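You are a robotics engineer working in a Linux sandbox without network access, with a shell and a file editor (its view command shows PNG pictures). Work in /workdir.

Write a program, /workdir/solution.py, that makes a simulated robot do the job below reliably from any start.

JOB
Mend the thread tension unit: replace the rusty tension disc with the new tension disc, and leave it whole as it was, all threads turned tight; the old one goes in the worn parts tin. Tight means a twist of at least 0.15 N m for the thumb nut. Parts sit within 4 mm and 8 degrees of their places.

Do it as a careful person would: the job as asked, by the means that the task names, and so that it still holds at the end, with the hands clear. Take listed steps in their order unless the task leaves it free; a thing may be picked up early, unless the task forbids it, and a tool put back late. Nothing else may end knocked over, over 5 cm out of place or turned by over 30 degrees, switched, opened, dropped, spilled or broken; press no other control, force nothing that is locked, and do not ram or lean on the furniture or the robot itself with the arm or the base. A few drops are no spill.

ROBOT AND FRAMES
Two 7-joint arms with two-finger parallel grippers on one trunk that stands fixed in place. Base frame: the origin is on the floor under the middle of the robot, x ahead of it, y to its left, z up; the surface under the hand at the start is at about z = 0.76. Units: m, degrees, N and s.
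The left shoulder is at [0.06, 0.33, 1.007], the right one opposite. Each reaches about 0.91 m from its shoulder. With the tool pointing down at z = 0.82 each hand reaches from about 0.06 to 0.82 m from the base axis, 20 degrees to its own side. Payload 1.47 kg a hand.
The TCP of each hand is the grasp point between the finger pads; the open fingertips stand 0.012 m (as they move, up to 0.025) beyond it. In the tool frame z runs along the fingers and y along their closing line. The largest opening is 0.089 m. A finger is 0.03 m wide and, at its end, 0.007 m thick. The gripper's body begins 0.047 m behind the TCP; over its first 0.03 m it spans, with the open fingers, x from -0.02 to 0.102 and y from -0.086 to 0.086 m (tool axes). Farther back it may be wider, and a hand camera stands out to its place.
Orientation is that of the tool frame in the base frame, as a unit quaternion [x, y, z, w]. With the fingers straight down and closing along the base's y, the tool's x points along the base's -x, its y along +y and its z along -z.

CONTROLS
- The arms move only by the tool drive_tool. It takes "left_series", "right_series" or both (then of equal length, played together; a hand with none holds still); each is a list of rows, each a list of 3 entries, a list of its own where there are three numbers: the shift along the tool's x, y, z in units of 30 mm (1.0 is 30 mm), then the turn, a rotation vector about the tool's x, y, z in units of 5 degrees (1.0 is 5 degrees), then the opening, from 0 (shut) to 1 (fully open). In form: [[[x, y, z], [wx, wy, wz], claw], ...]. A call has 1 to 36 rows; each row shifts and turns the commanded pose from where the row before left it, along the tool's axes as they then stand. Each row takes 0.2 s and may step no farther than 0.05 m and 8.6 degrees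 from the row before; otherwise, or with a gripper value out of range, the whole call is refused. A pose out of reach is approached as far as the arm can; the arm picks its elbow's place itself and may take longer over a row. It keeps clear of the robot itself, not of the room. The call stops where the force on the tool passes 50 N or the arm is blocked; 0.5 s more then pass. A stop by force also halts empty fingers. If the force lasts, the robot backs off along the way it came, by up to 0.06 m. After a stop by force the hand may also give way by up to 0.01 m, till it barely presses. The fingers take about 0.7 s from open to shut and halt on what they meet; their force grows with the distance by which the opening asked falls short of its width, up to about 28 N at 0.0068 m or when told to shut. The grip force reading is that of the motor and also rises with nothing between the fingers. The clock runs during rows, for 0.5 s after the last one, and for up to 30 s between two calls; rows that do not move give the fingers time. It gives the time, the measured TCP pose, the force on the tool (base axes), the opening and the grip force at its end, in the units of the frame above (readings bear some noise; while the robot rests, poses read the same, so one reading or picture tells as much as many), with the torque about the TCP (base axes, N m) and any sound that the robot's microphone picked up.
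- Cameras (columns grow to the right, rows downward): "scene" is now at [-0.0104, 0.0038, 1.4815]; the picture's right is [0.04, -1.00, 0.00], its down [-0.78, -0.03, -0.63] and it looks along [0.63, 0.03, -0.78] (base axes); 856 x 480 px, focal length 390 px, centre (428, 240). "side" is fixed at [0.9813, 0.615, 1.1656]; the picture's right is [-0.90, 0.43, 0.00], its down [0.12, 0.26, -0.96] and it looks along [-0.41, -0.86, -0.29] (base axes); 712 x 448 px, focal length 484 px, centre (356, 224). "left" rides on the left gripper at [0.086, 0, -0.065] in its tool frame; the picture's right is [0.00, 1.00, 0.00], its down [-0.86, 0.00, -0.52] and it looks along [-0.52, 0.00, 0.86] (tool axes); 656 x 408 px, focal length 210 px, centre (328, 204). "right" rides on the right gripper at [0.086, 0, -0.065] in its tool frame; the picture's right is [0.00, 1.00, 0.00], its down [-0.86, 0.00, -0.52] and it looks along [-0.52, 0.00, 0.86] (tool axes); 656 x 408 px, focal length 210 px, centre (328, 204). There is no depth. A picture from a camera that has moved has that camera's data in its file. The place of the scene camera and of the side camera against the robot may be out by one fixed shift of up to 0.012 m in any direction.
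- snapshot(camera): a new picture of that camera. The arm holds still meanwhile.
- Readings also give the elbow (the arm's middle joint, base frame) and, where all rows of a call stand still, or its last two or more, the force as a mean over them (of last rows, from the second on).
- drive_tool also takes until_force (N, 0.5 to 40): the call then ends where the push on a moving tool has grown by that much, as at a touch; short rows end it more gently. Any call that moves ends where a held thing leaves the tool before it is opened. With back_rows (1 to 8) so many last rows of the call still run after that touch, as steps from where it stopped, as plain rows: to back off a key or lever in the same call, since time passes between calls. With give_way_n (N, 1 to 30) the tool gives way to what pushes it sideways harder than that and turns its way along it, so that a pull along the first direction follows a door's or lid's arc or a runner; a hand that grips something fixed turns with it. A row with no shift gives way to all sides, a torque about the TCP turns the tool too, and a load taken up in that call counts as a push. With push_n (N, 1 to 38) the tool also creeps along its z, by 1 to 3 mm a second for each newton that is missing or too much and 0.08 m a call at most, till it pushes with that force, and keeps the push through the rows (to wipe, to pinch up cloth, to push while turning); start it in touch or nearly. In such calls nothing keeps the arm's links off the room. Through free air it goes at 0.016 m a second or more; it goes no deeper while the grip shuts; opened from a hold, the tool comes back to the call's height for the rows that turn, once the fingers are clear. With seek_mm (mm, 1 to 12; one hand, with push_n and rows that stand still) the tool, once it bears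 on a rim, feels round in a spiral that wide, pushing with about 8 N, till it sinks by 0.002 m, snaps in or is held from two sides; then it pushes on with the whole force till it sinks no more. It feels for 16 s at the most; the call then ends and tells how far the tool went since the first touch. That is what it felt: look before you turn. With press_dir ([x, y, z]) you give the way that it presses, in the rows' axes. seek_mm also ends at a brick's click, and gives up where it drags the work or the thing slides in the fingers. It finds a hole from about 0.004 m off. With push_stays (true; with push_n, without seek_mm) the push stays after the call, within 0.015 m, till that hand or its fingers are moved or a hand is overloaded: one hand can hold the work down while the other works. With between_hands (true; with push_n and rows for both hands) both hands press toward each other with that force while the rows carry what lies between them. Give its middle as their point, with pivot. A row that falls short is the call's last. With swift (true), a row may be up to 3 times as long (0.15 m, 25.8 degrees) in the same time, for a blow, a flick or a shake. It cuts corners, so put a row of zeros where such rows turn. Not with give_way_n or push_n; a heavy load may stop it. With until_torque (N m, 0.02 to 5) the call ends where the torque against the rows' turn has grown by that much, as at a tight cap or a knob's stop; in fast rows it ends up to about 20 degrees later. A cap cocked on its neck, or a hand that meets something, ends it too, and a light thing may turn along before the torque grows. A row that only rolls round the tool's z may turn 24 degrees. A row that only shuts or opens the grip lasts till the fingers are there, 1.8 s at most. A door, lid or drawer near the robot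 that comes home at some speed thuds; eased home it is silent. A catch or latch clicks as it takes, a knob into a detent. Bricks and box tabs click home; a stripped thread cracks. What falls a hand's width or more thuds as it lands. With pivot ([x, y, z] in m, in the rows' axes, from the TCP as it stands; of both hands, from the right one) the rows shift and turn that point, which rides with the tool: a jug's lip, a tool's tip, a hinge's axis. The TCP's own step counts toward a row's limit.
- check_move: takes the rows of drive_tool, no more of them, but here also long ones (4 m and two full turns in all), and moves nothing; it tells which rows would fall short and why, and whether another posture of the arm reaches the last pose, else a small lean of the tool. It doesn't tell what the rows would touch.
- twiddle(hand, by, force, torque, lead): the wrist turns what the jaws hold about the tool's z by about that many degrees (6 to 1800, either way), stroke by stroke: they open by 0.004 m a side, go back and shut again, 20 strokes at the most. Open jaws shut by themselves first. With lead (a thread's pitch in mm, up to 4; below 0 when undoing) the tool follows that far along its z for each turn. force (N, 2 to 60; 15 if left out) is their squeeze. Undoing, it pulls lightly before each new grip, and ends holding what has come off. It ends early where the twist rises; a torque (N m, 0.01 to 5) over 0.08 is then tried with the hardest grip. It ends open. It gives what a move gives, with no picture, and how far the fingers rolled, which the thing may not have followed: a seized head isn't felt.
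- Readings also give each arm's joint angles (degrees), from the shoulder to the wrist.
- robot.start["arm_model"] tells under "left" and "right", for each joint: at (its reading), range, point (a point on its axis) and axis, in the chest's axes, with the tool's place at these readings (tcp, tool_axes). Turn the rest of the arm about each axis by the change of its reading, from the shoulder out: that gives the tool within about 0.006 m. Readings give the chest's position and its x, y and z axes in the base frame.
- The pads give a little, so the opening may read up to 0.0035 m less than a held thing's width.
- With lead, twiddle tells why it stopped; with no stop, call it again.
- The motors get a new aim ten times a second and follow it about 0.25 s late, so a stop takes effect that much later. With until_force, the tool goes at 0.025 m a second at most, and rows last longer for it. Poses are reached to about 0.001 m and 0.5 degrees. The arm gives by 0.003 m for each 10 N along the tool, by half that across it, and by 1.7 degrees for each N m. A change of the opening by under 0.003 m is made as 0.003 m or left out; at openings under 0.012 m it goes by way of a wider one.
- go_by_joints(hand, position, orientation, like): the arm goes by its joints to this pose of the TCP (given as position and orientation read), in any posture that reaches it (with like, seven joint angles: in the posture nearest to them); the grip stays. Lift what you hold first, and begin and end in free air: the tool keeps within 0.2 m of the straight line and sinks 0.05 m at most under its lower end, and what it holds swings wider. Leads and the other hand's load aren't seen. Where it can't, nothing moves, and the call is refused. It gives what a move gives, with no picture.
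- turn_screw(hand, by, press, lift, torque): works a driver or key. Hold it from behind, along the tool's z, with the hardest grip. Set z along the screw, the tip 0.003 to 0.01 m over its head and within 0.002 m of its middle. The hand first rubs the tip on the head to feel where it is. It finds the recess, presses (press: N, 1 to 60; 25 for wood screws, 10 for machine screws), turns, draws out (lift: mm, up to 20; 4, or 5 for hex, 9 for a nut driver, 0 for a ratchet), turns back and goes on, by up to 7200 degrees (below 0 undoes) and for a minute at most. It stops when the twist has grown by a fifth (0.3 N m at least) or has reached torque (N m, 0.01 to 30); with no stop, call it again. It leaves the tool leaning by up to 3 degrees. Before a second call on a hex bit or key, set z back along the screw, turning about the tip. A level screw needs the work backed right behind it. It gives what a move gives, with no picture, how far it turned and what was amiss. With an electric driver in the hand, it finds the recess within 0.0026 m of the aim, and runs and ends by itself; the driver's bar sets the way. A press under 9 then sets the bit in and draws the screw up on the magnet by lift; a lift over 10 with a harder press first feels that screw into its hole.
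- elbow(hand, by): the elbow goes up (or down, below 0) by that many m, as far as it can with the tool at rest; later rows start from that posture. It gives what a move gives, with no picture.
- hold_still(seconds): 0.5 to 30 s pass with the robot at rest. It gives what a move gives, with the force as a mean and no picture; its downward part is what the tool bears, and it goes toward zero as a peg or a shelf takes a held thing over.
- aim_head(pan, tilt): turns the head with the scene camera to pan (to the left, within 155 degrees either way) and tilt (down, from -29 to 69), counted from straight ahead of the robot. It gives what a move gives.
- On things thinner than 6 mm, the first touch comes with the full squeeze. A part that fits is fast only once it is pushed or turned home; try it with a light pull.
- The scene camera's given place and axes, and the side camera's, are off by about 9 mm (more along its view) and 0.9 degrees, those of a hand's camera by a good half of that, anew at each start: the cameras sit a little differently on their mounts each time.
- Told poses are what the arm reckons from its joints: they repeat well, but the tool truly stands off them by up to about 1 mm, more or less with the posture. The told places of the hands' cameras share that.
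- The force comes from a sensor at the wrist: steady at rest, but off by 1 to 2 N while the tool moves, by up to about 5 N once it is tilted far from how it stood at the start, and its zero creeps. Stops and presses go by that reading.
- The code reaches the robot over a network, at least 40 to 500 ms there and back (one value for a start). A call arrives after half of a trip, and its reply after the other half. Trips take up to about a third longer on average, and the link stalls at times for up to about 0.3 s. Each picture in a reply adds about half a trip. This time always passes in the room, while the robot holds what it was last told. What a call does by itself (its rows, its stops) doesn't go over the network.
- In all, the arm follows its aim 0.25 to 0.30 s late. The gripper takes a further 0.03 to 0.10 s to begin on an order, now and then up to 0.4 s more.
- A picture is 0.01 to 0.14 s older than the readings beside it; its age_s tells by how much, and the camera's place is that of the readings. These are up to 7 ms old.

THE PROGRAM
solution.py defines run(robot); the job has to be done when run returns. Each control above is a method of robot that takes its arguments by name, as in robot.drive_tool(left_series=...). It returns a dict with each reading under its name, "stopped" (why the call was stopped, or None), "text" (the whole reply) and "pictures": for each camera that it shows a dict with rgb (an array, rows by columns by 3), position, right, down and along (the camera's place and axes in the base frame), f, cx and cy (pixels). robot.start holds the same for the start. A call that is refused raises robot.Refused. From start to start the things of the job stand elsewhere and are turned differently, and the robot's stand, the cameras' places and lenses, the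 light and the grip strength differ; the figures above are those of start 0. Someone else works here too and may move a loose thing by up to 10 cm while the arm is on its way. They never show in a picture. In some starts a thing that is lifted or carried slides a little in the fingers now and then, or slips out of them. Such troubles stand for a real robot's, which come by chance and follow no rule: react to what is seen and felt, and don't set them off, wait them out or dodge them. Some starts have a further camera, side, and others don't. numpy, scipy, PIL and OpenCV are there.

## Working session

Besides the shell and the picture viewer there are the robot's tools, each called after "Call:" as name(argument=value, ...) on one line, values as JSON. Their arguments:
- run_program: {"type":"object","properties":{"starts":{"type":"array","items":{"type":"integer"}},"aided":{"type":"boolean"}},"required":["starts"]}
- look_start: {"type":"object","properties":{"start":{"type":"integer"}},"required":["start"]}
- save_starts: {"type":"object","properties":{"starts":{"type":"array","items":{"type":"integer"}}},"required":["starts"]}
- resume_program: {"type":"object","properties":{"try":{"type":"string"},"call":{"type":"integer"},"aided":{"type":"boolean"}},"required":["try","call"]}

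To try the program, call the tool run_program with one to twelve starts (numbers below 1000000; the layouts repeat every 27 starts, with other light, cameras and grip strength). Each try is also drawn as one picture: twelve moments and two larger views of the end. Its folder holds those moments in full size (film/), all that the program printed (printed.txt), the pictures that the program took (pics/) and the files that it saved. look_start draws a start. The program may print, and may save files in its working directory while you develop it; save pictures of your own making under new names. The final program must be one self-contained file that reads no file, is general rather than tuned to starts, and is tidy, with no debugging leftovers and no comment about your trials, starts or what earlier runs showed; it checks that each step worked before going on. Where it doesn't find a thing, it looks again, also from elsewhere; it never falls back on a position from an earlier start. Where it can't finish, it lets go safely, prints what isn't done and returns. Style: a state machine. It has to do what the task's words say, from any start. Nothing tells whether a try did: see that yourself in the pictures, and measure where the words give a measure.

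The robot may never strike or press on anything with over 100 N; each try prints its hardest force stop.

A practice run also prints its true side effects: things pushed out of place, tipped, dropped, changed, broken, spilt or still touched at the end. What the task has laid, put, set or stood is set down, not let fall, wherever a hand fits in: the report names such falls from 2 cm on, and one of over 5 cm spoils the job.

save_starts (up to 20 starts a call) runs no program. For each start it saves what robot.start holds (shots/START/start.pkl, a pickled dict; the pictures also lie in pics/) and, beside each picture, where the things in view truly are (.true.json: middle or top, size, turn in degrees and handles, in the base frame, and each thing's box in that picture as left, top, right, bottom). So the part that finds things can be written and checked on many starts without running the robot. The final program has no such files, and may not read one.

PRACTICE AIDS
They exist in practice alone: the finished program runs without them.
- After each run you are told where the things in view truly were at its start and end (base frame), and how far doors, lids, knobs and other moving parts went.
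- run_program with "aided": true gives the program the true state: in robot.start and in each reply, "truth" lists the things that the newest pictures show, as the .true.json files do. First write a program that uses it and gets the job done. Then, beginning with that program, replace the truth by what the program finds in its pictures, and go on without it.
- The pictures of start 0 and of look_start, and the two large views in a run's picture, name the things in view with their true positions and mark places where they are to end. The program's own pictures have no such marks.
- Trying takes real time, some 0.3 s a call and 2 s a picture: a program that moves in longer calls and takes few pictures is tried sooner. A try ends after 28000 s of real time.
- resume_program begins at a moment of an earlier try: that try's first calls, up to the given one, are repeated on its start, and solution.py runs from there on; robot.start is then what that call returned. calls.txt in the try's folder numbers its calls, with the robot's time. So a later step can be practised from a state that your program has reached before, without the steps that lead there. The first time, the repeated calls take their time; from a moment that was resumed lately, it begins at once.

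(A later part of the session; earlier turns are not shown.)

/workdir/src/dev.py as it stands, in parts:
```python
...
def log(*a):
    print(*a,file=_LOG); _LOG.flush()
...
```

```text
truly, parts that move: reverse button slides from 0 (shut) to 3 (open) mm: -0 at the start, -0 to -0 on the way, -0 at the end; start stop button slides from 0 (shut) to 3 (open) mm: -0 at the start, -0 to -0 on the way, -0 at the end; stitch length dial turns from -60 (shut) to 60 (open) degrees: -20 at the start, -20 to -20 on the way, -20 at the end; stitch pattern dial turns from -60 (shut) to 60 (open) degrees: -60 at the start, -60 to -60 on the way, -60 at the end; power switch slides from 0 (shut) to 22 (open) mm: 0 at the start, 0 to 0 on the way, 0 at the end; speed slider slides from 0 (shut) to 40 (open) mm: 0 at the start, 0 to 0 on the way, 0 at the end; bobbin winder lever slides from 0 (shut) to 20 (open) mm: -0 at the start, -0 to -0 on the way, -0 at the end; bobbin winder shaft turns from 0 (shut) to 360 (open) degrees: 0 at the start, 0 to 0 on the way, -0 at the end
DISCARD: the hand did not get to its place (None)
DISCARD: the hand did not get to its place (None)
DISCARD: the hand did not get to its place (None)
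DISCARD: the hand did not get to its place (None)
DISCARD: the hand did not get to its place (None)
DISCARD: the hand did not get to its place (None)
DISCARD: the hand did not get to its place (None)
DISCARD: the hand did not get to its place (None)
DISCARD: the hand did not get to its place (None)
DISCARD: the hand did not get to its place (None)
DISCARD: the hand did not get to its place (None)
DISCARD: the hand did not get to its place (None)
DISCARD: the hand did not get to its place (None)
DISCARD: the hand did not get to its place (None)
DISCARD: the hand did not get to its place (None)
Stopped: the hand did not get to its place (None). Not done: put the rusty disc in the tin, fit the new disc, fit the pressure disc, fit the spring, fit the thumb nut, tighten the thumb nut.

start 18: the program ran to its end; ended at 450 s after 269 calls; force stops 1, the hardest at 50 N; side effects: none; picture: runs/017_start18/film.png
truly, at the start (base frame, m): tension block middle [0.681, 0.069, 0.796], turned -51.0 degrees; new tension disc middle [0.65, -0.057, 0.764], turned -133.0 degrees; brass pressure disc middle [0.681, 0.069, 0.803], turned -51.0 degrees; tension spring middle [0.681, 0.069, 0.812], turned -51.0 degrees; thumb nut middle [0.681, 0.069, 0.83], turned -51.0 degrees; rusty tension disc middle [0.681, 0.069, 0.795], turned -51.0 degrees; worn parts tin top [0.56, 0.116, 0.764], turned -80.0 degrees; worn parts tin middle [0.56, 0.116, 0.771], turned -80.0 degrees
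truly, at the end (base frame, m): tension block middle [0.679, 0.07, 0.796], turned -50.0 degrees; new tension disc middle [0.679, 0.07, 0.795], turned -11.0 degrees; brass pressure disc middle [0.679, 0.07, 0.803], turned -52.0 degrees; tension spring middle [0.678, 0.07, 0.812], turned -46.0 degrees; thumb nut middle [0.679, 0.07, 0.83], turned -122.0 degrees; rusty tension disc middle [0.557, 0.115, 0.768], turned -77.0 degrees; worn parts tin top [0.56, 0.116, 0.764], turned -80.0 degrees; worn parts tin middle [0.56, 0.116, 0.771], turned -80.0 degrees; felt offcut middle [0.712, 0.206, 0.765], turned 50.0 degrees; felt offcut middle [0.688, 0.24, 0.765], turned -20.0 degrees; scrap tray middle [0.7, 0.24, 0.775], turned -90.0 degrees; felt offcut middle [0.715, 0.274, 0.765], turned -90.0 degrees; speed slider middle [0.895, 0.05, 0.983], slid to 0.0 (shut 0.0, open 0.04); bobbin cover middle [0.873, 0.16, 0.829], slid to 0.0 (shut 0.0, open 0.034); presser foot lever middle [0.92, 0.112, 0.909], turned to -0.0 degrees (shut 0.0, open 55.0); stitch length dial middle [0.894, -0.099, 0.978], turned to -20.0 degrees (shut -60.0, open 60.0)
truly, parts that move: speed slider slides from 0 (shut) to 40 (open) mm: 0 at the start, 0 to 0 on the way, 0 at the end; reverse button slides from 0 (shut) to 3 (open) mm: -0 at the start, -0 to -0 on the way, -0 at the end; start stop button slides from 0 (shut) to 3 (open) mm: -0 at the start, -0 to -0 on the way, -0 at the end; bobbin cover slides from 0 (shut) to 34 (open) mm: 0 at the start, 0 to 0 on the way, 0 at the end; presser foot lever turns from 0 (shut) to 55 (open) degrees: -0 at the start, -0 to -0 on the way, -0 at the end; accessory drawer slides from 0 (shut) to 65 (open) mm: 0 at the start, 0 to 0 on the way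, 0 at the end; power switch slides from 0 (shut) to 22 (open) mm: 0 at the start, 0 to 0 on the way, 0 at the end; stitch pattern dial turns from -60 (shut) to 60 (open) degrees: -60 at the start, -60 to -60 on the way, -60 at the end
TAKE_OFF: the pressure disc is not in the fingers
PICK: the new disc is not in the fingers
FIT: the pressure disc does not go over the stud
FIT: the pressure disc does not go over the stud
The tension unit is mended.

start 19: the program ran to its end; ended at 358 s after 198 calls; force stops 0; side effects: none; picture: runs/017_start19/film.png
truly, at the start (base frame, m): tension block middle [0.61, -0.14, 0.796], turned -60.0 degrees; new tension disc middle [0.64, 0.006, 0.764], turned -115.0 degrees; brass pressure disc middle [0.61, -0.14, 0.803], turned -60.0 degrees; tension spring middle [0.61, -0.14, 0.812], turned -60.0 degrees; thumb nut middle [0.61, -0.14, 0.83], turned -60.0 degrees; rusty tension disc middle [0.61, -0.14, 0.795], turned -60.0 degrees; worn parts tin top [0.542, -0.003, 0.764], turned 4.0 degrees; worn parts tin middle [0.542, -0.003, 0.771], turned 4.0 degrees; felt offcut middle [0.688, 0.14, 0.765], turned -20.0 degrees; scrap tray middle [0.7, 0.14, 0.775], turned -90.0 degrees; felt offcut middle [0.712, 0.106, 0.765], turned 50.0 degrees; felt offcut middle [0.715, 0.174, 0.765], turned -90.0 degrees
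truly, at the end (base frame, m): tension block middle [0.61, -0.14, 0.796], turned -64.0 degrees; new tension disc middle [0.611, -0.14, 0.795], turned -153.0 degrees; brass pressure disc middle [0.611, -0.14, 0.803], turned -59.0 degrees; tension spring middle [0.611, -0.139, 0.812], turned -71.0 degrees; thumb nut middle [0.61, -0.14, 0.83], turned -4.0 degrees; rusty tension disc middle [0.543, -0.005, 0.768], turned -125.0 degrees; worn parts tin top [0.542, -0.003, 0.764], turned 4.0 degrees; worn parts tin middle [0.542, -0.003, 0.771], turned 4.0 degrees; stitch length dial middle [0.894, -0.199, 0.978], turned to -20.0 degrees (shut -60.0, open 60.0); stitch pattern dial middle [0.894, -0.199, 0.895], turned to -60.0 degrees (shut -60.0, open 60.0); power switch middle [0.855, -0.189, 0.796], slid to 0.0 (shut 0.0, open 0.022); speed slider middle [0.895, -0.05, 0.983], slid to 0.0 (shut 0.0, open 0.04); felt offcut middle [0.712, 0.106, 0.765], turned 50.0 degrees; felt offcut middle [0.688, 0.14, 0.765], turned -20.0 degrees; scrap tray middle [0.7, 0.14, 0.775], turned -90.0 degrees; felt patch middle [0.82, -0.365, 0.761], turned -85.0 degrees
truly, parts that move: stitch length dial turns from -60 (shut) to 60 (open) degrees: -20 at the start, -20 to -20 on the way, -20 at the end; power switch slides from 0 (shut) to 22 (open) mm: 0 at the start, 0 to 0 on the way, 0 at the end; stitch pattern dial turns from -60 (shut) to 60 (open) degrees: -60 at the start, -60 to -60 on the way, -60 at the end; speed slider slides from 0 (shut) to 40 (open) mm: 0 at the start, 0 to 0 on the way, 0 at the end; accessory drawer slides from 0 (shut) to 65 (open) mm: 0 at the start, 0 to 0 on the way, 0 at the end; handwheel turns from 0 (shut) to 360 (open) degrees: -0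 at the start, -0 to -0 on the way, -0 at the end; lint roller drum turns from 0 (shut) to 360 (open) degrees: 0 at the start, 0 to 0 on the way, 0 at the end; bobbin cover slides from 0 (shut) to 34 (open) mm: 0 at the start, 0 to 0 on the way, 0 at the end
The tension unit is mended.

start 20: the program ran to its end; ended at 574 s after 357 calls; force stops 0; side effects: none; picture: runs/017_start20/film.png
truly, at the start (base frame, m): tension block middle [0.559, -0.028, 0.796], turned -78.0 degrees; new tension disc middle [0.536, -0.146, 0.764], turned 112.0 degrees; brass pressure disc middle [0.559, -0.028, 0.803], turned -78.0 degrees; tension spring middle [0.559, -0.028, 0.812], turned -78.0 degrees; thumb nut middle [0.559, -0.028, 0.83], turned -78.0 degrees; rusty tension disc middle [0.559, -0.028, 0.795], turned -78.0 degrees; worn parts tin top [0.529, 0.178, 0.764], turned -77.0 degrees; worn parts tin middle [0.529, 0.178, 0.771], turned -77.0 degrees; felt offcut middle [0.638, 0.19, 0.765], turned -20.0 degrees; scrap tray middle [0.65, 0.19, 0.775], turned -90.0 degrees; felt offcut middle [0.665, 0.224, 0.765], turned -90.0 degrees; felt offcut middle [0.662, 0.156, 0.765], turned 50.0 degrees; stitch length dial middle [0.844, -0.149, 0.978], turned to -20.0 degrees (shut -60.0, open 60.0); stitch pattern dial middle [0.844, -0.149, 0.895], turned to -60.0 degrees (shut -60.0, open 60.0); reverse button middle [0.85, 0.117, 0.978], slid to -0.0 (shut 0.0, open 0.003)
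truly, at the end (base frame, m): tension block middle [0.559, -0.028, 0.796], turned -78.0 degrees; new tension disc middle [0.558, -0.029, 0.795], turned 106.0 degrees; brass pressure disc middle [0.558, -0.029, 0.803], turned 91.0 degrees; tension spring middle [0.558, -0.029, 0.812], turned -108.0 degrees; thumb nut middle [0.559, -0.028, 0.83], turned 158.0 degrees; rusty tension disc middle [0.531, 0.177, 0.768], turned -86.0 degrees; worn parts tin top [0.529, 0.178, 0.764], turned -77.0 degrees; worn parts tin middle [0.529, 0.178, 0.771], turned -77.0 degrees; felt offcut middle [0.662, 0.156, 0.765], turned 50.0 degrees; felt offcut middle [0.638, 0.19, 0.765], turned -20.0 degrees; scrap tray middle [0.65, 0.19, 0.775], turned -90.0 degrees; felt offcut middle [0.665, 0.224, 0.765], turned -90.0 degrees; speed slider middle [0.845, 0.0, 0.983], slid to 0.0 (shut 0.0, open 0.04); reverse button middle [0.85, 0.117, 0.978], slid to -0.0 (shut 0.0, open 0.003); start stop button middle [0.85, 0.117, 0.942], slid to -0.0 (shut 0.0, open 0.003); bobbin cover middle [0.823, 0.11, 0.829], slid to 0.0 (shut 0.0, open 0.034)
truly, parts that move: stitch length dial turns from -60 (shut) to 60 (open) degrees: -20 at the start, -20 to -20 on the way, -20 at the end; stitch pattern dial turns from -60 (shut) to 60 (open) degrees: -60 at the start, -60 to -60 on the way, -60 at the end; reverse button slides from 0 (shut) to 3 (open) mm: -0 at the start, -0 to -0 on the way, -0 at the end; speed slider slides from 0 (shut) to 40 (open) mm: 0 at the start, 0 to 0 on the way, 0 at the end; start stop button slides from 0 (shut) to 3 (open) mm: -0 at the start, -0 to -0 on the way, -0 at the end; bobbin cover slides from 0 (shut) to 34 (open) mm: 0 at the start, 0 to 0 on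 the way, 0 at the end; power switch slides from 0 (shut) to 22 (open) mm: 0 at the start, 0 to 0 on the way, 0 at the end; accessory drawer slides from 0 (shut) to 65 (open) mm: 0 at the start, 0 to 0 on the way, 0 at the end
FIT: the new disc does not go over the stud
FIT: the new disc does not go over the stud
FIT: the new disc does not go over the stud
FIT: the new disc does not go over the stud
FIT: the new disc does not go over the stud
The tension unit is mended.

start 21: the program ran to its end; ended at 416 s after 214 calls; force stops 0; side effects: sew length dial was changed; picture: runs/017_start21/film.png
truly, at the start (base frame, m): tension block middle [0.619, -0.07, 0.796], turned -147.0 degrees; new tension disc middle [0.505, -0.105, 0.764], turned 25.0 degrees; brass pressure disc middle [0.619, -0.07, 0.803], turned -147.0 degrees; tension spring middle [0.619, -0.07, 0.812], turned -147.0 degrees; thumb nut middle [0.619, -0.07, 0.83], turned -147.0 degrees; rusty tension disc middle [0.619, -0.07, 0.795], turned -147.0 degrees; worn parts tin top [0.455, 0.097, 0.764], turned 3.0 degrees; worn parts tin middle [0.455, 0.097, 0.771], turned 3.0 degrees; felt offcut middle [0.588, 0.14, 0.765], turned -20.0 degrees; scrap tray middle [0.6, 0.14, 0.775], turned -90.0 degrees; felt offcut middle [0.612, 0.106, 0.765], turned 50.0 degrees; felt offcut middle [0.615, 0.174, 0.765], turned -90.0 degrees; reverse button middle [0.8, 0.067, 0.978], slid to -0.0 (shut 0.0, open 0.003); start stop button middle [0.8, 0.067, 0.942], slid to -0.0 (shut 0.0, open 0.003); bobbin cover middle [0.773, 0.06, 0.829], slid to 0.0 (shut 0.0, open 0.034); speed slider middle [0.795, -0.05, 0.983], slid to 0.0 (shut 0.0, open 0.04)
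truly, at the end (base frame, m): tension block middle [0.618, -0.074, 0.796], turned -150.0 degrees; new tension disc middle [0.618, -0.075, 0.795], turned 3.0 degrees; brass pressure disc middle [0.618, -0.075, 0.803], turned -1.0 degrees; tension spring middle [0.619, -0.076, 0.812], turned -145.0 degrees; thumb nut middle [0.618, -0.074, 0.83], turned -77.0 degrees; rusty tension disc middle [0.455, 0.096, 0.768], turned -153.0 degrees; worn parts tin top [0.455, 0.097, 0.764], turned 3.0 degrees; speed slider middle [0.795, -0.05, 0.983], slid to 0.0 (shut 0.0, open 0.04); stitch length dial middle [0.794, -0.199, 0.978], turned to 59.9 degrees (shut -60.0, open 60.0); stitch pattern dial middle [0.794, -0.199, 0.895], turned to -60.0 degrees (shut -60.0, open 60.0); bobbin winder lever middle [0.837, -0.158, 1.043], slid to 0.0 (shut 0.0, open 0.02); power switch middle [0.755, -0.189, 0.796], slid to 0.0 (shut 0.0, open 0.022); worn parts tin middle [0.455, 0.097, 0.771], turned 3.0 degrees; bobbin winder shaft middle [0.845, -0.21, 1.039], turned to 0.0 degrees (shut 0.0, open 360.0); reverse button middle [0.8, 0.067, 0.978], slid to -0.0 (shut 0.0, open 0.003); felt offcut middle [0.612, 0.106, 0.765], turned 50.0 degrees
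truly, parts that move: reverse button slides from 0 (shut) to 3 (open) mm: -0 at the start, -0 to -0 on the way, -0 at the end; start stop button slides from 0 (shut) to 3 (open) mm: -0 at the start, -0 to -0 on the way, -0 at the end; bobbin cover slides from 0 (shut) to 34 (open) mm: 0 at the start, 0 to 0 on the way, 0 at the end; speed slider slides from 0 (shut) to 40 (open) mm: 0 at the start, 0 to 0 on the way, 0 at the end; stitch length dial turns from -60 (shut) to 60 (open) degrees: -20 at the start, -20 to 59.9 on the way, 59.9 at the end; stitch pattern dial turns from -60 (shut) to 60 (open) degrees: -60 at the start, -60 to -60 on the way, -60 at the end; bobbin winder lever slides from 0 (shut) to 20 (open) mm: -0 at the start, -0 to -0 on the way, 0 at the end; bobbin winder shaft turns from 0 (shut) to 360 (open) degrees: 0 at the start, 0 to 0 on the way, 0 at the end
FIT: the new disc does not go over the stud
The tension unit is mended.

start 22: the program ran to its end; ended at 413 s after 214 calls; force stops 0; side effects: none; picture: runs/017_start22/film.png
truly, at the start (base frame, m): tension block middle [0.709, -0.168, 0.796], turned -61.0 degrees; new tension disc middle [0.716, -0.04, 0.764], turned -90.0 degrees; brass pressure disc middle [0.709, -0.168, 0.803], turned -61.0 degrees; tension spring middle [0.709, -0.168, 0.812], turned -61.0 degrees; thumb nut middle [0.709, -0.168, 0.83], turned -61.0 degrees; rusty tension disc middle [0.709, -0.168, 0.795], turned -61.0 degrees; worn parts tin top [0.578, 0.048, 0.764], turned -73.0 degrees; worn parts tin middle [0.578, 0.048, 0.771], turned -73.0 degrees; stitch length dial middle [0.894, -0.249, 0.978], turned to -20.0 degrees (shut -60.0, open 60.0)
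truly, at the end (base frame, m): tension block middle [0.709, -0.168, 0.796], turned -61.0 degrees; new tension disc middle [0.709, -0.168, 0.795], turned -109.0 degrees; brass pressure disc middle [0.709, -0.168, 0.803], turned -66.0 degrees; tension spring middle [0.709, -0.169, 0.812], turned -60.0 degrees; thumb nut middle [0.709, -0.168, 0.83], turned -35.0 degrees; rusty tension disc middle [0.579, 0.047, 0.768], turned -16.0 degrees; worn parts tin top [0.578, 0.048, 0.764], turned -73.0 degrees; stitch length dial middle [0.894, -0.249, 0.978], turned to -20.0 degrees (shut -60.0, open 60.0); speed slider middle [0.895, -0.1, 0.983], slid to 0.0 (shut 0.0, open 0.04); stitch pattern dial middle [0.894, -0.249, 0.895], turned to -60.0 degrees (shut -60.0, open 60.0); power switch middle [0.855, -0.239, 0.796], slid to 0.0 (shut 0.0, open 0.022); bobbin winder lever middle [0.937, -0.208, 1.043], slid to -0.0 (shut 0.0, open 0.02); worn parts tin middle [0.578, 0.048, 0.771], turned -73.0 degrees; bobbin winder shaft middle [0.945, -0.26, 1.039], turned to 0.0 degrees (shut 0.0, open 360.0); felt offcut middle [0.712, 0.056, 0.765], turned 50.0 degrees; reverse button middle [0.9, 0.017, 0.978], slid to -0.0 (shut 0.0, open 0.003)
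truly, parts that move: stitch length dial turns from -60 (shut) to 60 (open) degrees: -20 at the start, -20 to -20 on the way, -20 at the end; speed slider slides from 0 (shut) to 40 (open) mm: 0 at the start, 0 to 0 on the way, 0 at the end; stitch pattern dial turns from -60 (shut) to 60 (open) degrees: -60 at the start, -60 to -60 on the way, -60 at the end; power switch slides from 0 (shut) to 22 (open) mm: 0 at the start, 0 to 0 on the way, 0 at the end; bobbin winder lever slides from 0 (shut) to 20 (open) mm: -0 at the start, -0 to -0 on the way, -0 at the end; bobbin winder shaft turns from 0 (shut) to 360 (open) degrees: 0 at the start, 0 to 0 on the way, 0 at the end; accessory drawer slides from 0 (shut) to 65 (open) mm: 0 at the start, 0 to 0 on the way, 0 at the end; presser foot lever turns from 0 (shut) to 55 (open) degrees: -0 at the start, -0 to -0 on the way, -0 at the end
The tension unit is mended.

start 23: the program ran to its end; ended at 322 s after 216 calls; force stops 0; side effects: none; picture: runs/017_start23/film.png
truly, at the start (base frame, m): tension block middle [0.654, -0.054, 0.796], turned -160.0 degrees; new tension disc middle [0.697, -0.259, 0.764], turned -132.0 degrees; brass pressure disc middle [0.654, -0.054, 0.803], turned -160.0 degrees; tension spring middle [0.654, -0.054, 0.812], turned -160.0 degrees; thumb nut middle [0.654, -0.054, 0.83], turned -160.0 degrees; rusty tension disc middle [0.654, -0.054, 0.795], turned -160.0 degrees; worn parts tin top [0.622, 0.111, 0.764], turned -53.0 degrees; worn parts tin middle [0.622, 0.111, 0.771], turned -53.0 degrees
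truly, at the end (base frame, m): tension block middle [0.652, -0.054, 0.796], turned -159.0 degrees; new tension disc middle [0.697, -0.259, 0.764], turned -132.0 degrees; brass pressure disc middle [0.613, -0.247, 0.764], turned -153.0 degrees; tension spring middle [0.622, -0.173, 0.77], turned -146.0 degrees; thumb nut middle [0.696, -0.156, 0.767], turned -15.0 degrees; rusty tension disc middle [0.627, 0.111, 0.768], turned -20.0 degrees; worn parts tin top [0.623, 0.108, 0.764], turned -52.0 degrees; worn parts tin middle [0.623, 0.108, 0.771], turned -52.0 degrees; felt offcut middle [0.738, 0.09, 0.765], turned -20.0 degrees; scrap tray middle [0.75, 0.09, 0.775], turned -90.0 degrees; felt offcut middle [0.762, 0.056, 0.765], turned 50.0 degrees; felt offcut middle [0.765, 0.124, 0.765], turned -90.0 degrees; reverse button middle [0.95, 0.017, 0.978], slid to -0.0 (shut 0.0, open 0.003); start stop button middle [0.95, 0.017, 0.942], slid to -0.0 (shut 0.0, open 0.003); bobbin cover middle [0.923, 0.01, 0.829], slid to 0.0 (shut 0.0, open 0.034); speed slider middle [0.945, -0.1, 0.983], slid to 0.0 (shut 0.0, open 0.04)
truly, parts that move: speed slider slides from 0 (shut) to 40 (open) mm: 0 at the start, 0 to 0 on the way, 0 at the end; reverse button slides from 0 (shut) to 3 (open) mm: -0 at the start, -0 to -0 on the way, -0 at the end; start stop button slides from 0 (shut) to 3 (open) mm: -0 at the start, -0 to -0 on the way, -0 at the end; bobbin cover slides from 0 (shut) to 34 (open) mm: 0 at the start, 0 to 0 on the way, 0 at the end; accessory drawer slides from 0 (shut) to 65 (open) mm: 0 at the start, 0 to 0 on the way, 0 at the end; power switch slides from 0 (shut) to 22 (open) mm: 0 at the start, 0 to 0 on the way, 0 at the end; stitch pattern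 dial turns from -60 (shut) to 60 (open) degrees: -60 at the start, -60 to -60 on the way, -60 at the end; stitch length dial turns from -60 (shut) to 60 (open) degrees: -20 at the start, -20 to -20 on the way, -20 at the end
PICK: something is in the way of the fingers
PICK: something is in the way of the fingers
PICK: something is in the way of the fingers
PICK: something is in the way of the fingers
PICK: something is in the way of the fingers
PICK: something is in the way of the fingers
PICK: something is in the way of the fingers
PICK: something is in the way of the fingers
PICK: something is in the way of the fingers
PICK: something is in the way of the fingers
PICK: something is in the way of the fingers
PICK: something is in the way of the fingers
PICK: something is in the way of the fingers
PICK: something is in the way of the fingers
PICK: something is in the way of the fingers
Stopped: something is in the way of the fingers. Not done: put the rusty disc in the tin, fit the new disc, fit the pressure disc, fit the spring, fit the thumb nut, tighten the thumb nut.

start 24: the program ran to its end; ended at 442 s after 272 calls; force stops 0; side effects: none; picture: runs/017_start24/film.png
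truly, at the start (base frame, m): tension block middle [0.639, -0.015, 0.796], turned -124.0 degrees; new tension disc middle [0.519, -0.05, 0.764], turned -65.0 degrees; brass pressure disc middle [0.639, -0.015, 0.803], turned -124.0 degrees; tension spring middle [0.639, -0.015, 0.812], turned -124.0 degrees; thumb nut middle [0.639, -0.015, 0.83], turned -124.0 degrees; rusty tension disc middle [0.639, -0.015, 0.795], turned -124.0 degrees; worn parts tin top [0.476, 0.103, 0.764], turned -99.0 degrees; worn parts tin middle [0.476, 0.103, 0.771], turned -99.0 degrees; felt offcut middle [0.588, 0.14, 0.765], turned -20.0 degrees; stitch length dial middle [0.794, -0.199, 0.978], turned to -20.0 degrees (shut -60.0, open 60.0); scrap tray middle [0.6, 0.14, 0.775], turned -90.0 degrees; felt offcut middle [0.615, 0.174, 0.765], turned -90.0 degrees; speed slider middle [0.795, -0.05, 0.983], slid to 0.0 (shut 0.0, open 0.04); felt offcut middle [0.612, 0.106, 0.765], turned 50.0 degrees; stitch pattern dial middle [0.794, -0.199, 0.895], turned to -60.0 degrees (shut -60.0, open 60.0); bobbin winder lever middle [0.837, -0.158, 1.043], slid to -0.0 (shut 0.0, open 0.02)
truly, at the end (base frame, m): tension block middle [0.639, -0.017, 0.796], turned -124.0 degrees; new tension disc middle [0.639, -0.017, 0.795], turned -44.0 degrees; brass pressure disc middle [0.639, -0.017, 0.803], turned -126.0 degrees; tension spring middle [0.639, -0.019, 0.812], turned -126.0 degrees; thumb nut middle [0.639, -0.017, 0.83], turned 138.0 degrees; rusty tension disc middle [0.478, 0.102, 0.768], turned -142.0 degrees; worn parts tin top [0.476, 0.103, 0.764], turned -99.0 degrees; worn parts tin middle [0.476, 0.103, 0.771], turned -99.0 degrees; felt offcut middle [0.612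, 0.106, 0.765], turned 50.0 degrees; felt offcut middle [0.588, 0.14, 0.765], turned -20.0 degrees; scrap tray middle [0.6, 0.14, 0.775], turned -90.0 degrees; speed slider middle [0.795, -0.05, 0.983], slid to 0.0 (shut 0.0, open 0.04); felt offcut middle [0.615, 0.174, 0.765], turned -90.0 degrees; bobbin cover middle [0.773, 0.06, 0.829], slid to 0.0 (shut 0.0, open 0.034); presser foot lever middle [0.82, 0.012, 0.909], turned to -0.0 degrees (shut 0.0, open 55.0); needle bar middle [0.845, 0.059, 0.902], slid to 0.0001 (shut 0.0, open 0.028)
truly, parts that move: stitch length dial turns from -60 (shut) to 60 (open) degrees: -20 at the start, -20 to -20 on the way, -20 at the end; speed slider slides from 0 (shut) to 40 (open) mm: 0 at the start, 0 to 0 on the way, 0 at the end; stitch pattern dial turns from -60 (shut) to 60 (open) degrees: -60 at the start, -60 to -60 on the way, -60 at the end; bobbin winder lever slides from 0 (shut) to 20 (open) mm: -0 at the start, -0 to -0 on the way, -0 at the end; power switch slides from 0 (shut) to 22 (open) mm: 0 at the start, 0 to 0 on the way, 0 at the end; reverse button slides from 0 (shut) to 3 (open) mm: -0 at the start, -0 to -0 on the way, -0 at the end; start stop button slides from 0 (shut) to 3 (open) mm: -0 at the start, -0 to -0 on the way, -0 at the end; bobbin cover slides from 0 (shut) to 34 (open) mm: 0 at the start, 0 to 0 on the way, 0 at the end
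FIT: the new disc does not go over the stud
FIT: the new disc does not go over the stud
FIT: the pressure disc does not go over the stud
The tension unit is mended.

start 25: the program ran to its end; ended at 362 s after 184 calls; force stops 0; side effects: none; picture: runs/017_start25/film.png
truly, at the start (base frame, m): tension block middle [0.613, -0.075, 0.796], turned -101.0 degrees; new tension disc middle [0.478, -0.051, 0.764], turned -7.0 degrees; brass pressure disc middle [0.613, -0.075, 0.803], turned -101.0 degrees; tension spring middle [0.613, -0.075, 0.812], turned -101.0 degrees; thumb nut middle [0.613, -0.075, 0.83], turned -101.0 degrees; rusty tension disc middle [0.613, -0.075, 0.795], turned -101.0 degrees; worn parts tin top [0.485, 0.18, 0.764], turned -87.0 degrees; worn parts tin middle [0.485, 0.18, 0.771], turned -87.0 degrees; felt offcut middle [0.588, 0.19, 0.765], turned -20.0 degrees; scrap tray middle [0.6, 0.19, 0.775], turned -90.0 degrees; felt offcut middle [0.612, 0.156, 0.765], turned 50.0 degrees; felt offcut middle [0.615, 0.224, 0.765], turned -90.0 degrees; reverse button middle [0.8, 0.117, 0.978], slid to -0.0 (shut 0.0, open 0.003); start stop button middle [0.8, 0.117, 0.942], slid to -0.0 (shut 0.0, open 0.003); speed slider middle [0.795, 0.0, 0.983], slid to 0.0 (shut 0.0, open 0.04); bobbin cover middle [0.773, 0.11, 0.829], slid to 0.0 (shut 0.0, open 0.034)
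truly, at the end (base frame, m): tension block middle [0.613, -0.075, 0.796], turned -101.0 degrees; new tension disc middle [0.614, -0.075, 0.795], turned -39.0 degrees; brass pressure disc middle [0.613, -0.075, 0.803], turned -104.0 degrees; tension spring middle [0.613, -0.075, 0.812], turned -90.0 degrees; thumb nut middle [0.613, -0.075, 0.83], turned -43.0 degrees; rusty tension disc middle [0.487, 0.18, 0.768], turned -56.0 degrees; worn parts tin top [0.485, 0.18, 0.764], turned -87.0 degrees; speed slider middle [0.795, 0.0, 0.983], slid to 0.0 (shut 0.0, open 0.04); power switch middle [0.755, -0.139, 0.796], slid to 0.0 (shut 0.0, open 0.022); bobbin winder lever middle [0.837, -0.108, 1.043], slid to -0.0 (shut 0.0, open 0.02); bobbin winder shaft middle [0.845, -0.16, 1.039], turned to 0.0 degrees (shut 0.0, open 360.0); sewing machine middle [0.85, -0.02, 0.927], turned -90.0 degrees; presser foot lever middle [0.82, 0.062, 0.909], turned to -0.0 degrees (shut 0.0, open 55.0); accessory drawer middle [0.792, -0.01, 0.788], slid to 0.0 (shut 0.0, open 0.065); reverse button middle [0.8, 0.117, 0.978], slid to -0.0 (shut 0.0, open 0.003); felt patch middle [0.72, -0.315, 0.761], turned -85.0 degrees
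truly, parts that move: reverse button slides from 0 (shut) to 3 (open) mm: -0 at the start, -0 to -0 on the way, -0 at the end; start stop button slides from 0 (shut) to 3 (open) mm: -0 at the start, -0 to -0 on the way, -0 at the end; speed slider slides from 0 (shut) to 40 (open) mm: 0 at the start, 0 to 0 on the way, 0 at the end; bobbin cover slides from 0 (shut) to 34 (open) mm: 0 at the start, 0 to 0 on the way, 0 at the end; stitch length dial turns from -60 (shut) to 60 (open) degrees: -20 at the start, -20 to -20 on the way, -20 at the end; stitch pattern dial turns from -60 (shut) to 60 (open) degrees: -60 at the start, -60 to -60 on the way, -60 at the end; power switch slides from 0 (shut) to 22 (open) mm: 0 at the start, 0 to 0 on the way, 0 at the end; bobbin winder lever slides from 0 (shut) to 20 (open) mm: -0 at the start, -0 to -0 on the way, -0 at the end
The tension unit is mended.
```

```bash
cd /workdir; cat > lg.sh <<'E'
#!/bin/bash
# lg.sh run from to  : compact log between call numbers
awk -v a=$2 -v b=$3 '/^#/{n=substr($1,2)+0} n>=a&&n<=b' /workdir/runs/$1/log.txt | sed 's/<work//; s/drive<//; s/set_opening/open/; s/feel_to<feel_down/feel/; s/ (right hand)//; s/ (left hand)//; s/ Tz-\?0.0[0-9]//; s/ t0//g' | cut -c1-${4:-220}
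E
chmod +x lg.sh; n=$(grep -n "held new" runs/017_start15/log.txt | head -1 | cut -d: -f1); sed -n "$((n-3))p" runs/017_start15/log.txt | cut -c1-10; grep -h "held " runs/017_start{13,15,20}/log.txt | grep -v "^#" | cut -c1-45 | paste - - - ; ./lg.sh 017_start15 103 135 330
```

```text
#106 177s 
   held new disc [-0.0015] 0.6791175972857874	   held new disc [-0.0018] 0.6488761372576651	   held new disc [-0.0022] 0.6998060667385914
   held new disc [-0.0023] 0.642822856185684	   held new disc [-0.] 0.7736918313022179	   held new disc [-0.0001] 0.7824956320937388
   held new disc [0.0001] 0.7407143133382549	   held new disc [-0.] 0.748411935430469	   held pressure disc [-0.0008] 0.79003916499
   held pressure disc [-0.0009] 0.81354846574	   held spring [-0.0022] 0.40022767109338	   held thumb nut [-0.0003] 0.720360799830984
   held new disc [-0.0003] 0.6253997552023567	   held new disc [-0.0004] 0.6202365862693561	   held new disc [-0.0009] 0.5976487546958842
   held new disc [-0.0009] 0.6137969149335843	   held new disc [-0.0006] 0.6479642553883488	   held new disc [-0.0008] 0.6261852561320032
   held new disc [0.0003] 0.6143089479319525	   held new disc [-0.0002] 0.5727233763112126	   held new disc [0.0002] 0.6278184639184143
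   held pressure disc [-0.0009] 0.44976149885	   held pressure disc [-0.001] 0.442572463196	   held spring [-0.0005] 0.5441821819154865
   held thumb nut [-0.0008] 0.498240427153091	   held new disc [-0.0005] 0.5755713289006892	   held new disc [-0.0005] 0.5336690425130004
   held new disc [-0.0004] 0.6013463103051846	   held new disc [-0.0004] 0.5695583583471096	   held new disc [-0.0002] 0.6778627204172022
   held new disc [-0.0004] 0.6044189888726942	   held pressure disc [-0.0003] 0.48463330496	   held spring [-0.0003] 0.5786856554746966
   held thumb nut [-0.0006] 0.751332454125663		
#103 173s feel_to<descend<pick l [528.5, -153.1, 786.1] ln-0.2,-0.2 yw20 j-110 F[0.2, 0.3, 0.0] w55.4/0  
#104 174s open<pick l [528.4, -153.4, 786.7] ln-0.1,-0.1 yw20 j-110 F[0.4, -0.2, 0.1] w39.9/28  
#105 175s lift<rise<lift_clear<pick l [528.2, -153.6, 873.0] ln-0.2,-0.2 yw20 j-111 F[-0.1, -0.2, -0.7] w39.9/28  new[529, -153, 850] y140
#106 177s move<go<hover_over_stud<fit l [519.2, 34.1, 876.0] ln-0.2,0.2 yw34 j-112 F[0.4, -0.2, -0.6] w39.9/28  new[519, 34, 853] y153
#107 snap 21 left look<hover_over_stud<fit new[520, 34, 853] y153
   box tension block [0.5223 0.0359 0.7605 2.0751] 0.7852482619261132
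   held new disc [-0.0003] 0.6253997552023567
#108 178s move<go<fit l [522.3, 35.8, 866.4] ln-0.1,0.1 yw34 j-112 F[0.0, -0.3, -0.3] w39.9/28  new[523, 36, 844] y153
#109 180s feel<thread_on<fit l [522.3, 35.6, 853.7] ln-0.1,0.1 yw34 j-112 F[0.1, 0.1, -0.1] w39.9/28 STOP 5: force new[522, 36, 831] y153 t1
#110 180s feel<thread_on<fit l [522.5, 35.4, 853.7] ln-0.1,0.1 yw34 j-112 F[0.0, 0.1, 0.1] w39.9/27 STOP 2: force new[523, 36, 831] y153 t1
#111 182s rest<thread_on<fit l [522.5, 35.4, 853.7] ln-0.1,0.1 yw34 j-112 F[-0.1, 0.1, 0.1] w39.9/28  
#112 182s move<thread_on<fit l [522.5, 35.4, 853.7] ln-0.1,0.1 yw34 j-112 F[-0.2, 0.3, -0.1] w39.9/28  
#113 183s feel<thread_on<fit l [522.7, 35.3, 853.7] ln-0.1,0.1 yw34 j-112 F[-0.1, 0.0, 0.0] w39.9/28 STOP 3: force 
#114 184s feel<thread_on<fit l [522.8, 35.2, 853.7] ln-0.1,0.1 yw34 j-112 F[0.1, -0.3, 0.0] w39.9/28 STOP 2: force new[523, 35, 831] y153 t1
#115 186s rest<thread_on<fit l [522.8, 35.2, 853.7] ln-0.1,0.1 yw34 j-112 F[0.0, -0.4, -0.2] w39.9/28  
#116 186s move<thread_on<fit l [523.0, 35.4, 853.8] ln-0.1,0.1 yw34 j-112 F[0.0, -0.3, -0.1] w39.9/28  
#117 187s feel<thread_on<fit l [522.9, 35.3, 853.8] ln-0.1,0.1 yw34 j-112 F[0.2, -0.3, 0.0] w39.9/28 STOP 3: force 
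#118 188s feel<thread_on<fit l [522.9, 35.2, 853.8] ln-0.1,0.1 yw34 j-112 F[0.1, 0.0, 0.1] w39.9/28 STOP 2: force 
#119 189s rest<thread_on<fit l [522.9, 35.2, 853.8] ln-0.1,0.1 yw34 j-112 F[0.1, 0.1, 0.0] w39.9/28  
#120 190s move<thread_on<fit l [523.0, 35.2, 853.8] ln-0.1,0.1 yw34 j-112 F[0.0, -0.1, -0.2] w39.9/28  
#121 191s feel<thread_on<fit l [522.9, 35.0, 853.8] ln0.0,-0.1 yw34 j-112 F[0.0, 0.1, 0.1] w39.9/28 STOP 2: force 
#122 192s feel<thread_on<fit l [523.0, 35.0, 853.8] ln0.0,0.0 yw34 j-112 F[-0.2, 0.0, -0.2] w39.9/28 STOP 2: force 
#123 193s rest<thread_on<fit l [523.0, 35.1, 853.8] ln0.0,-0.1 yw34 j-112 F[-0.1, -0.1, -0.3] w39.9/28  
#124 194s move<thread_on<fit l [523.0, 35.1, 853.8] ln0.0,-0.1 yw34 j-112 F[-0.1, -0.1, -0.2] w39.9/28  
#125 195s feel<thread_on<fit l [522.9, 35.1, 853.8] ln0.0,0.0 yw34 j-112 F[0.0, -0.2, 0.0] w39.9/28 STOP 3: force 
#126 197s lift<rise<recover l [522.2, 35.4, 873.7] ln0.0,-0.1 yw34 j-112 F[-0.2, -0.1, -0.8] w39.9/28  new[522, 36, 851] y153 t1
#127 198s move<go<hover_over_stud<fit l [522.2, 36.3, 875.5] ln0.0,-0.1 yw36 j-110 F[0.1, 0.2, -0.5] w39.9/28  new[522, 36, 853] y155 t1
#128 snap 22 left look<hover_over_stud<fit new[522, 37, 853] y155 t1
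   box tension block [0.5192 0.0342 0.7605 2.0791] 0.8691573783502796
   held new disc [-0.0004] 0.6202365862693561
#129 198s move<go<fit l [518.2, 34.0, 865.7] ln0.1,0.0 yw36 j-110 F[-0.1, -0.3, -1.0] w39.9/28  new[518, 34, 843] y155 t1
#130 200s feel<thread_on<fit l [519.1, 33.7, 853.8] ln0.0,-0.1 yw36 j-110 F[0.1, 0.0, 0.2] w39.9/28 STOP 5: force new[519, 34, 831] y155 t1
#131 201s feel<thread_on<fit l [519.2, 33.6, 853.8] ln0.0,-0.1 yw36 j-110 F[-0.3, 0.1, 0.1] w39.9/28 STOP 2: force 
#132 202s rest<thread_on<fit l [519.2, 33.6, 853.8] ln0.0,-0.1 yw36 j-110 F[-0.3, 0.1, 0.0] w39.9/28  
#133 203s move<thread_on<fit l [518.2, 34.7, 853.8] ln0.0,-0.1 yw36 j-110 F[-0.1, -0.2, -0.3] w39.9/28  new[518, 35, 831] y155 t1
#134 204s feel<thread_on<fit l [519.3, 34.5, 841.0] ln0.1,0.0 yw36 j-109 F[0.2, 0.5, 0.0] w39.9/28 STOP 5: force new[519, 35, 818] y155
#135 206s feel<thread_on<fit l [519.3, 34.6, 841.0] ln0.1,0.0 yw36 j-109 F[0.2, 0.5, 0.0] w39.9/28 STOP 3: force 
```

```bash
cd /workdir; for s in 13 15 18 20 21 24 16 19 22 25; do echo "== $s"; grep "thread_on\|held .*\[" runs/017_start$s/log.txt | grep -v "rest<\|move<thread" | awk '/held/{printf "\n%s %s: ", $2, $(NF-1)} /^#/{match($0,/\[[-0-9., ]*\]/); split(substr($0,RSTART+1,RLENGTH-2),p,", "); z=p[3]; t=($3 ~ /^drive<thread_on/)?"S":""; if(z!=last||t!="")printf "%s%s ", t, z; last=z}'; echo; done | cut -c1-170; ./lg.sh 017_start15 135 147 250
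```

```text
== 13

new [-0.0015]: 840.4 
new [-0.0018]: 852.8 852.9 852.7 840.5 840.6 
new [-0.0022]: 852.6 852.7 852.1 840.2 
new [-0.0023]: 840.4 
new [-0.]: 853.7 853.1 853.0 852.6 840.7 
new [-0.0001]: 853.0 853.2 852.8 840.8 
385s y-72: 873.6 
new [0.0001]: 840.8 
new [-0.]: 817.2 
pressure [-0.0008]: 846.6 
pressure [-0.0009]: 858.8 858.6 
483s y-116: S826.4 
spring [-0.0022]: 835.0 
thumb [-0.0003]: 856.7 
== 15

new [-0.0003]: 853.7 853.8 
new [-0.0004]: 841.0 
new [-0.0009]: 841.8 
new [-0.0009]: 854.0 842.1 841.7 841.9 
new [-0.0006]: 852.9 844.7 840.8 
new [-0.0008]: 853.8 853.9 841.0 840.9 841.0 840.9 841.0 840.9 840.6 
new [0.0003]: 854.1 854.0 854.1 
new [-0.0002]: 841.2 
new [0.0002]: 853.2 841.0 841.1 840.9 841.0 817.6 
pressure [-0.0009]: 860.0 848.0 847.7 
pressure [-0.001]: 847.6 847.2 827.3 
spring [-0.0005]: 835.1 
thumb [-0.0008]: 858.0 
== 18

new [0.0023]: 842.4 841.5 819.0 
pressure [0.0014]: 861.4 861.3 
228s y-51: S849.0 
pressure [0.0015]: 862.3 
251s y-51: S849.0 
pressure [-0.0001]: 860.4 848.4 827.9 
spring [-0.0007]: 836.0 
thumb [0.0002]: 861.3 
346s y-92: S857.6 
== 20

new [-0.0005]: 853.5 853.0 841.0 841.2 841.0 
new [-0.0005]: 853.8 852.9 841.1 
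new [-0.0004]: 853.5 853.2 841.0 
new [-0.0004]: 853.6 853.9 841.0 
new [-0.0002]: 853.1 841.1 
new [-0.0004]: 817.6 
pressure [-0.0003]: 859.3 847.1 826.5 
spring [-0.0003]: 835.7 
thumb [-0.0006]: 857.0 
== 21

new [0.0001]: 854.3 854.2 854.1 
new [0.0001]: 841.0 817.7 
pressure [-0.]: 860.1 
248s y3: S826.4 
spring [-0.0004]: 834.9 
thumb [-0.0012]: 856.5 
== 24

new [-0.0021]: 853.0 852.9 852.8 852.9 853.1 853.0 
new [-0.0022]: 853.1 852.9 852.8 
new [-0.0014]: 852.3 852.8 840.1 817.1 
pressure [-0.0014]: 858.2 858.7 
258s y-127: S846.2 846.3 
pressure [-0.0015]: 859.2 
280s y-126: S846.8 846.3 825.8 
spring [-0.0001]: 834.7 
thumb [-0.0005]: 859.1 S856.2 
== 16

new [0.0002]: 820.1 
pressure [0.0004]: 859.9 847.8 847.7 847.4 827.2 
spring [-0.0011]: 834.9 
thumb [-0.001]: 858.9 
261s y3: S856.7 
== 19

new [-0.0008]: 816.5 
pressure [-0.0005]: 858.1 845.8 825.2 
spring [-0.0022]: 833.9 
thumb [-0.0003]: 858.6 
242s y36: S855.0 
== 22

new [-0.0002]: 840.0 817.0 
pressure [0.0015]: 852.9 847.9 847.8 847.4 844.4 837.4 829.3 
spring [0.0007]: 834.8 
thumb [0.001]: 860.9 
288s y17: S857.7 
== 25

new [-0.0006]: 840.3 817.1 
pressure [-0.0006]: 859.5 859.7 
198s y-105: S826.9 
spring [-0.0006]: 834.8 
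thumb [-0.0012]: 856.9 
#135 206s feel<thread_on<fit l [519.3, 34.6, 841.0] ln0.1,0.0 yw36 j-109 F[0.2, 0.5, 0.0] w39.9/28 STOP 3: force 
#136 207s feel<thread_on<fit l [519.3, 34.5, 841.0] ln0.0,0.0 yw36 j-109 F[0.3, 0.4, 0.0] w39.9/28 STOP 2: force 
#137 208s rest<thread_on<fit l [519.0, 34.9, 841.0] ln0.1,0.0 yw36 j-109 F[2.2, 0.4, -0.7] w39.9/27  
#138 208s move<thread_on<fit l [519.3, 34.5, 841.0] ln0.1,0.0 yw36 j-109 F[0.4, 0.8, -0.1] w39.9/28  
#139 210s feel<thread_on<fit l [519.3, 34.5, 841.0] ln0.1,0.0 yw36 j-109 F[0.2, 0.1, 0.0] w39.9/28 STOP 3: force 
#140 211s feel<thread_on<fit l [519.4, 34.4, 841.0] ln0.1,0.0 yw36 j-109 F[0.2, 0.0, 0.1] w39.9/28 STOP 2: force new[520, 35, 818] y155
#141 212s rest<thread_on<fit l [519.4, 34.4, 841.0] ln0.1,0.0 yw36 j-109 F[0.0, -0.2, 0.0] w39.9/27  
#142 212s move<thread_on<fit l [519.4, 34.4, 841.0] ln0.0,-0.1 yw36 j-109 F[0.0, 0.0, -0.1] w39.9/28  
#143 214s feel<thread_on<fit l [519.7, 34.3, 841.0] ln0.0,-0.1 yw36 j-109 F[-0.2, -0.1, 0.2] w39.9/28 STOP 2: force new[520, 34, 818] y155
#144 214s feel<thread_on<fit l [519.8, 34.3, 841.0] ln0.0,-0.1 yw36 j-109 F[0.0, -0.2, 0.0] w39.9/28 STOP 2: force 
#145 216s rest<thread_on<fit l [519.8, 34.3, 841.0] ln0.0,-0.1 yw36 j-109 F[-0.1, -0.1, -0.1] w39.9/28  
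#146 216s move<thread_on<fit l [519.8, 34.3, 841.0] ln0.0,-0.1 yw36 j-109 F[-0.1, -0.2, -0.1] w39.9/28  
#147 218s feel<thread_on<fit l [519.8, 34.3, 841.0] ln0.0,-0.1 yw36 j-109 F[0.0, 0.0, 0.2] w39.9/28 STOP 3: force 
```

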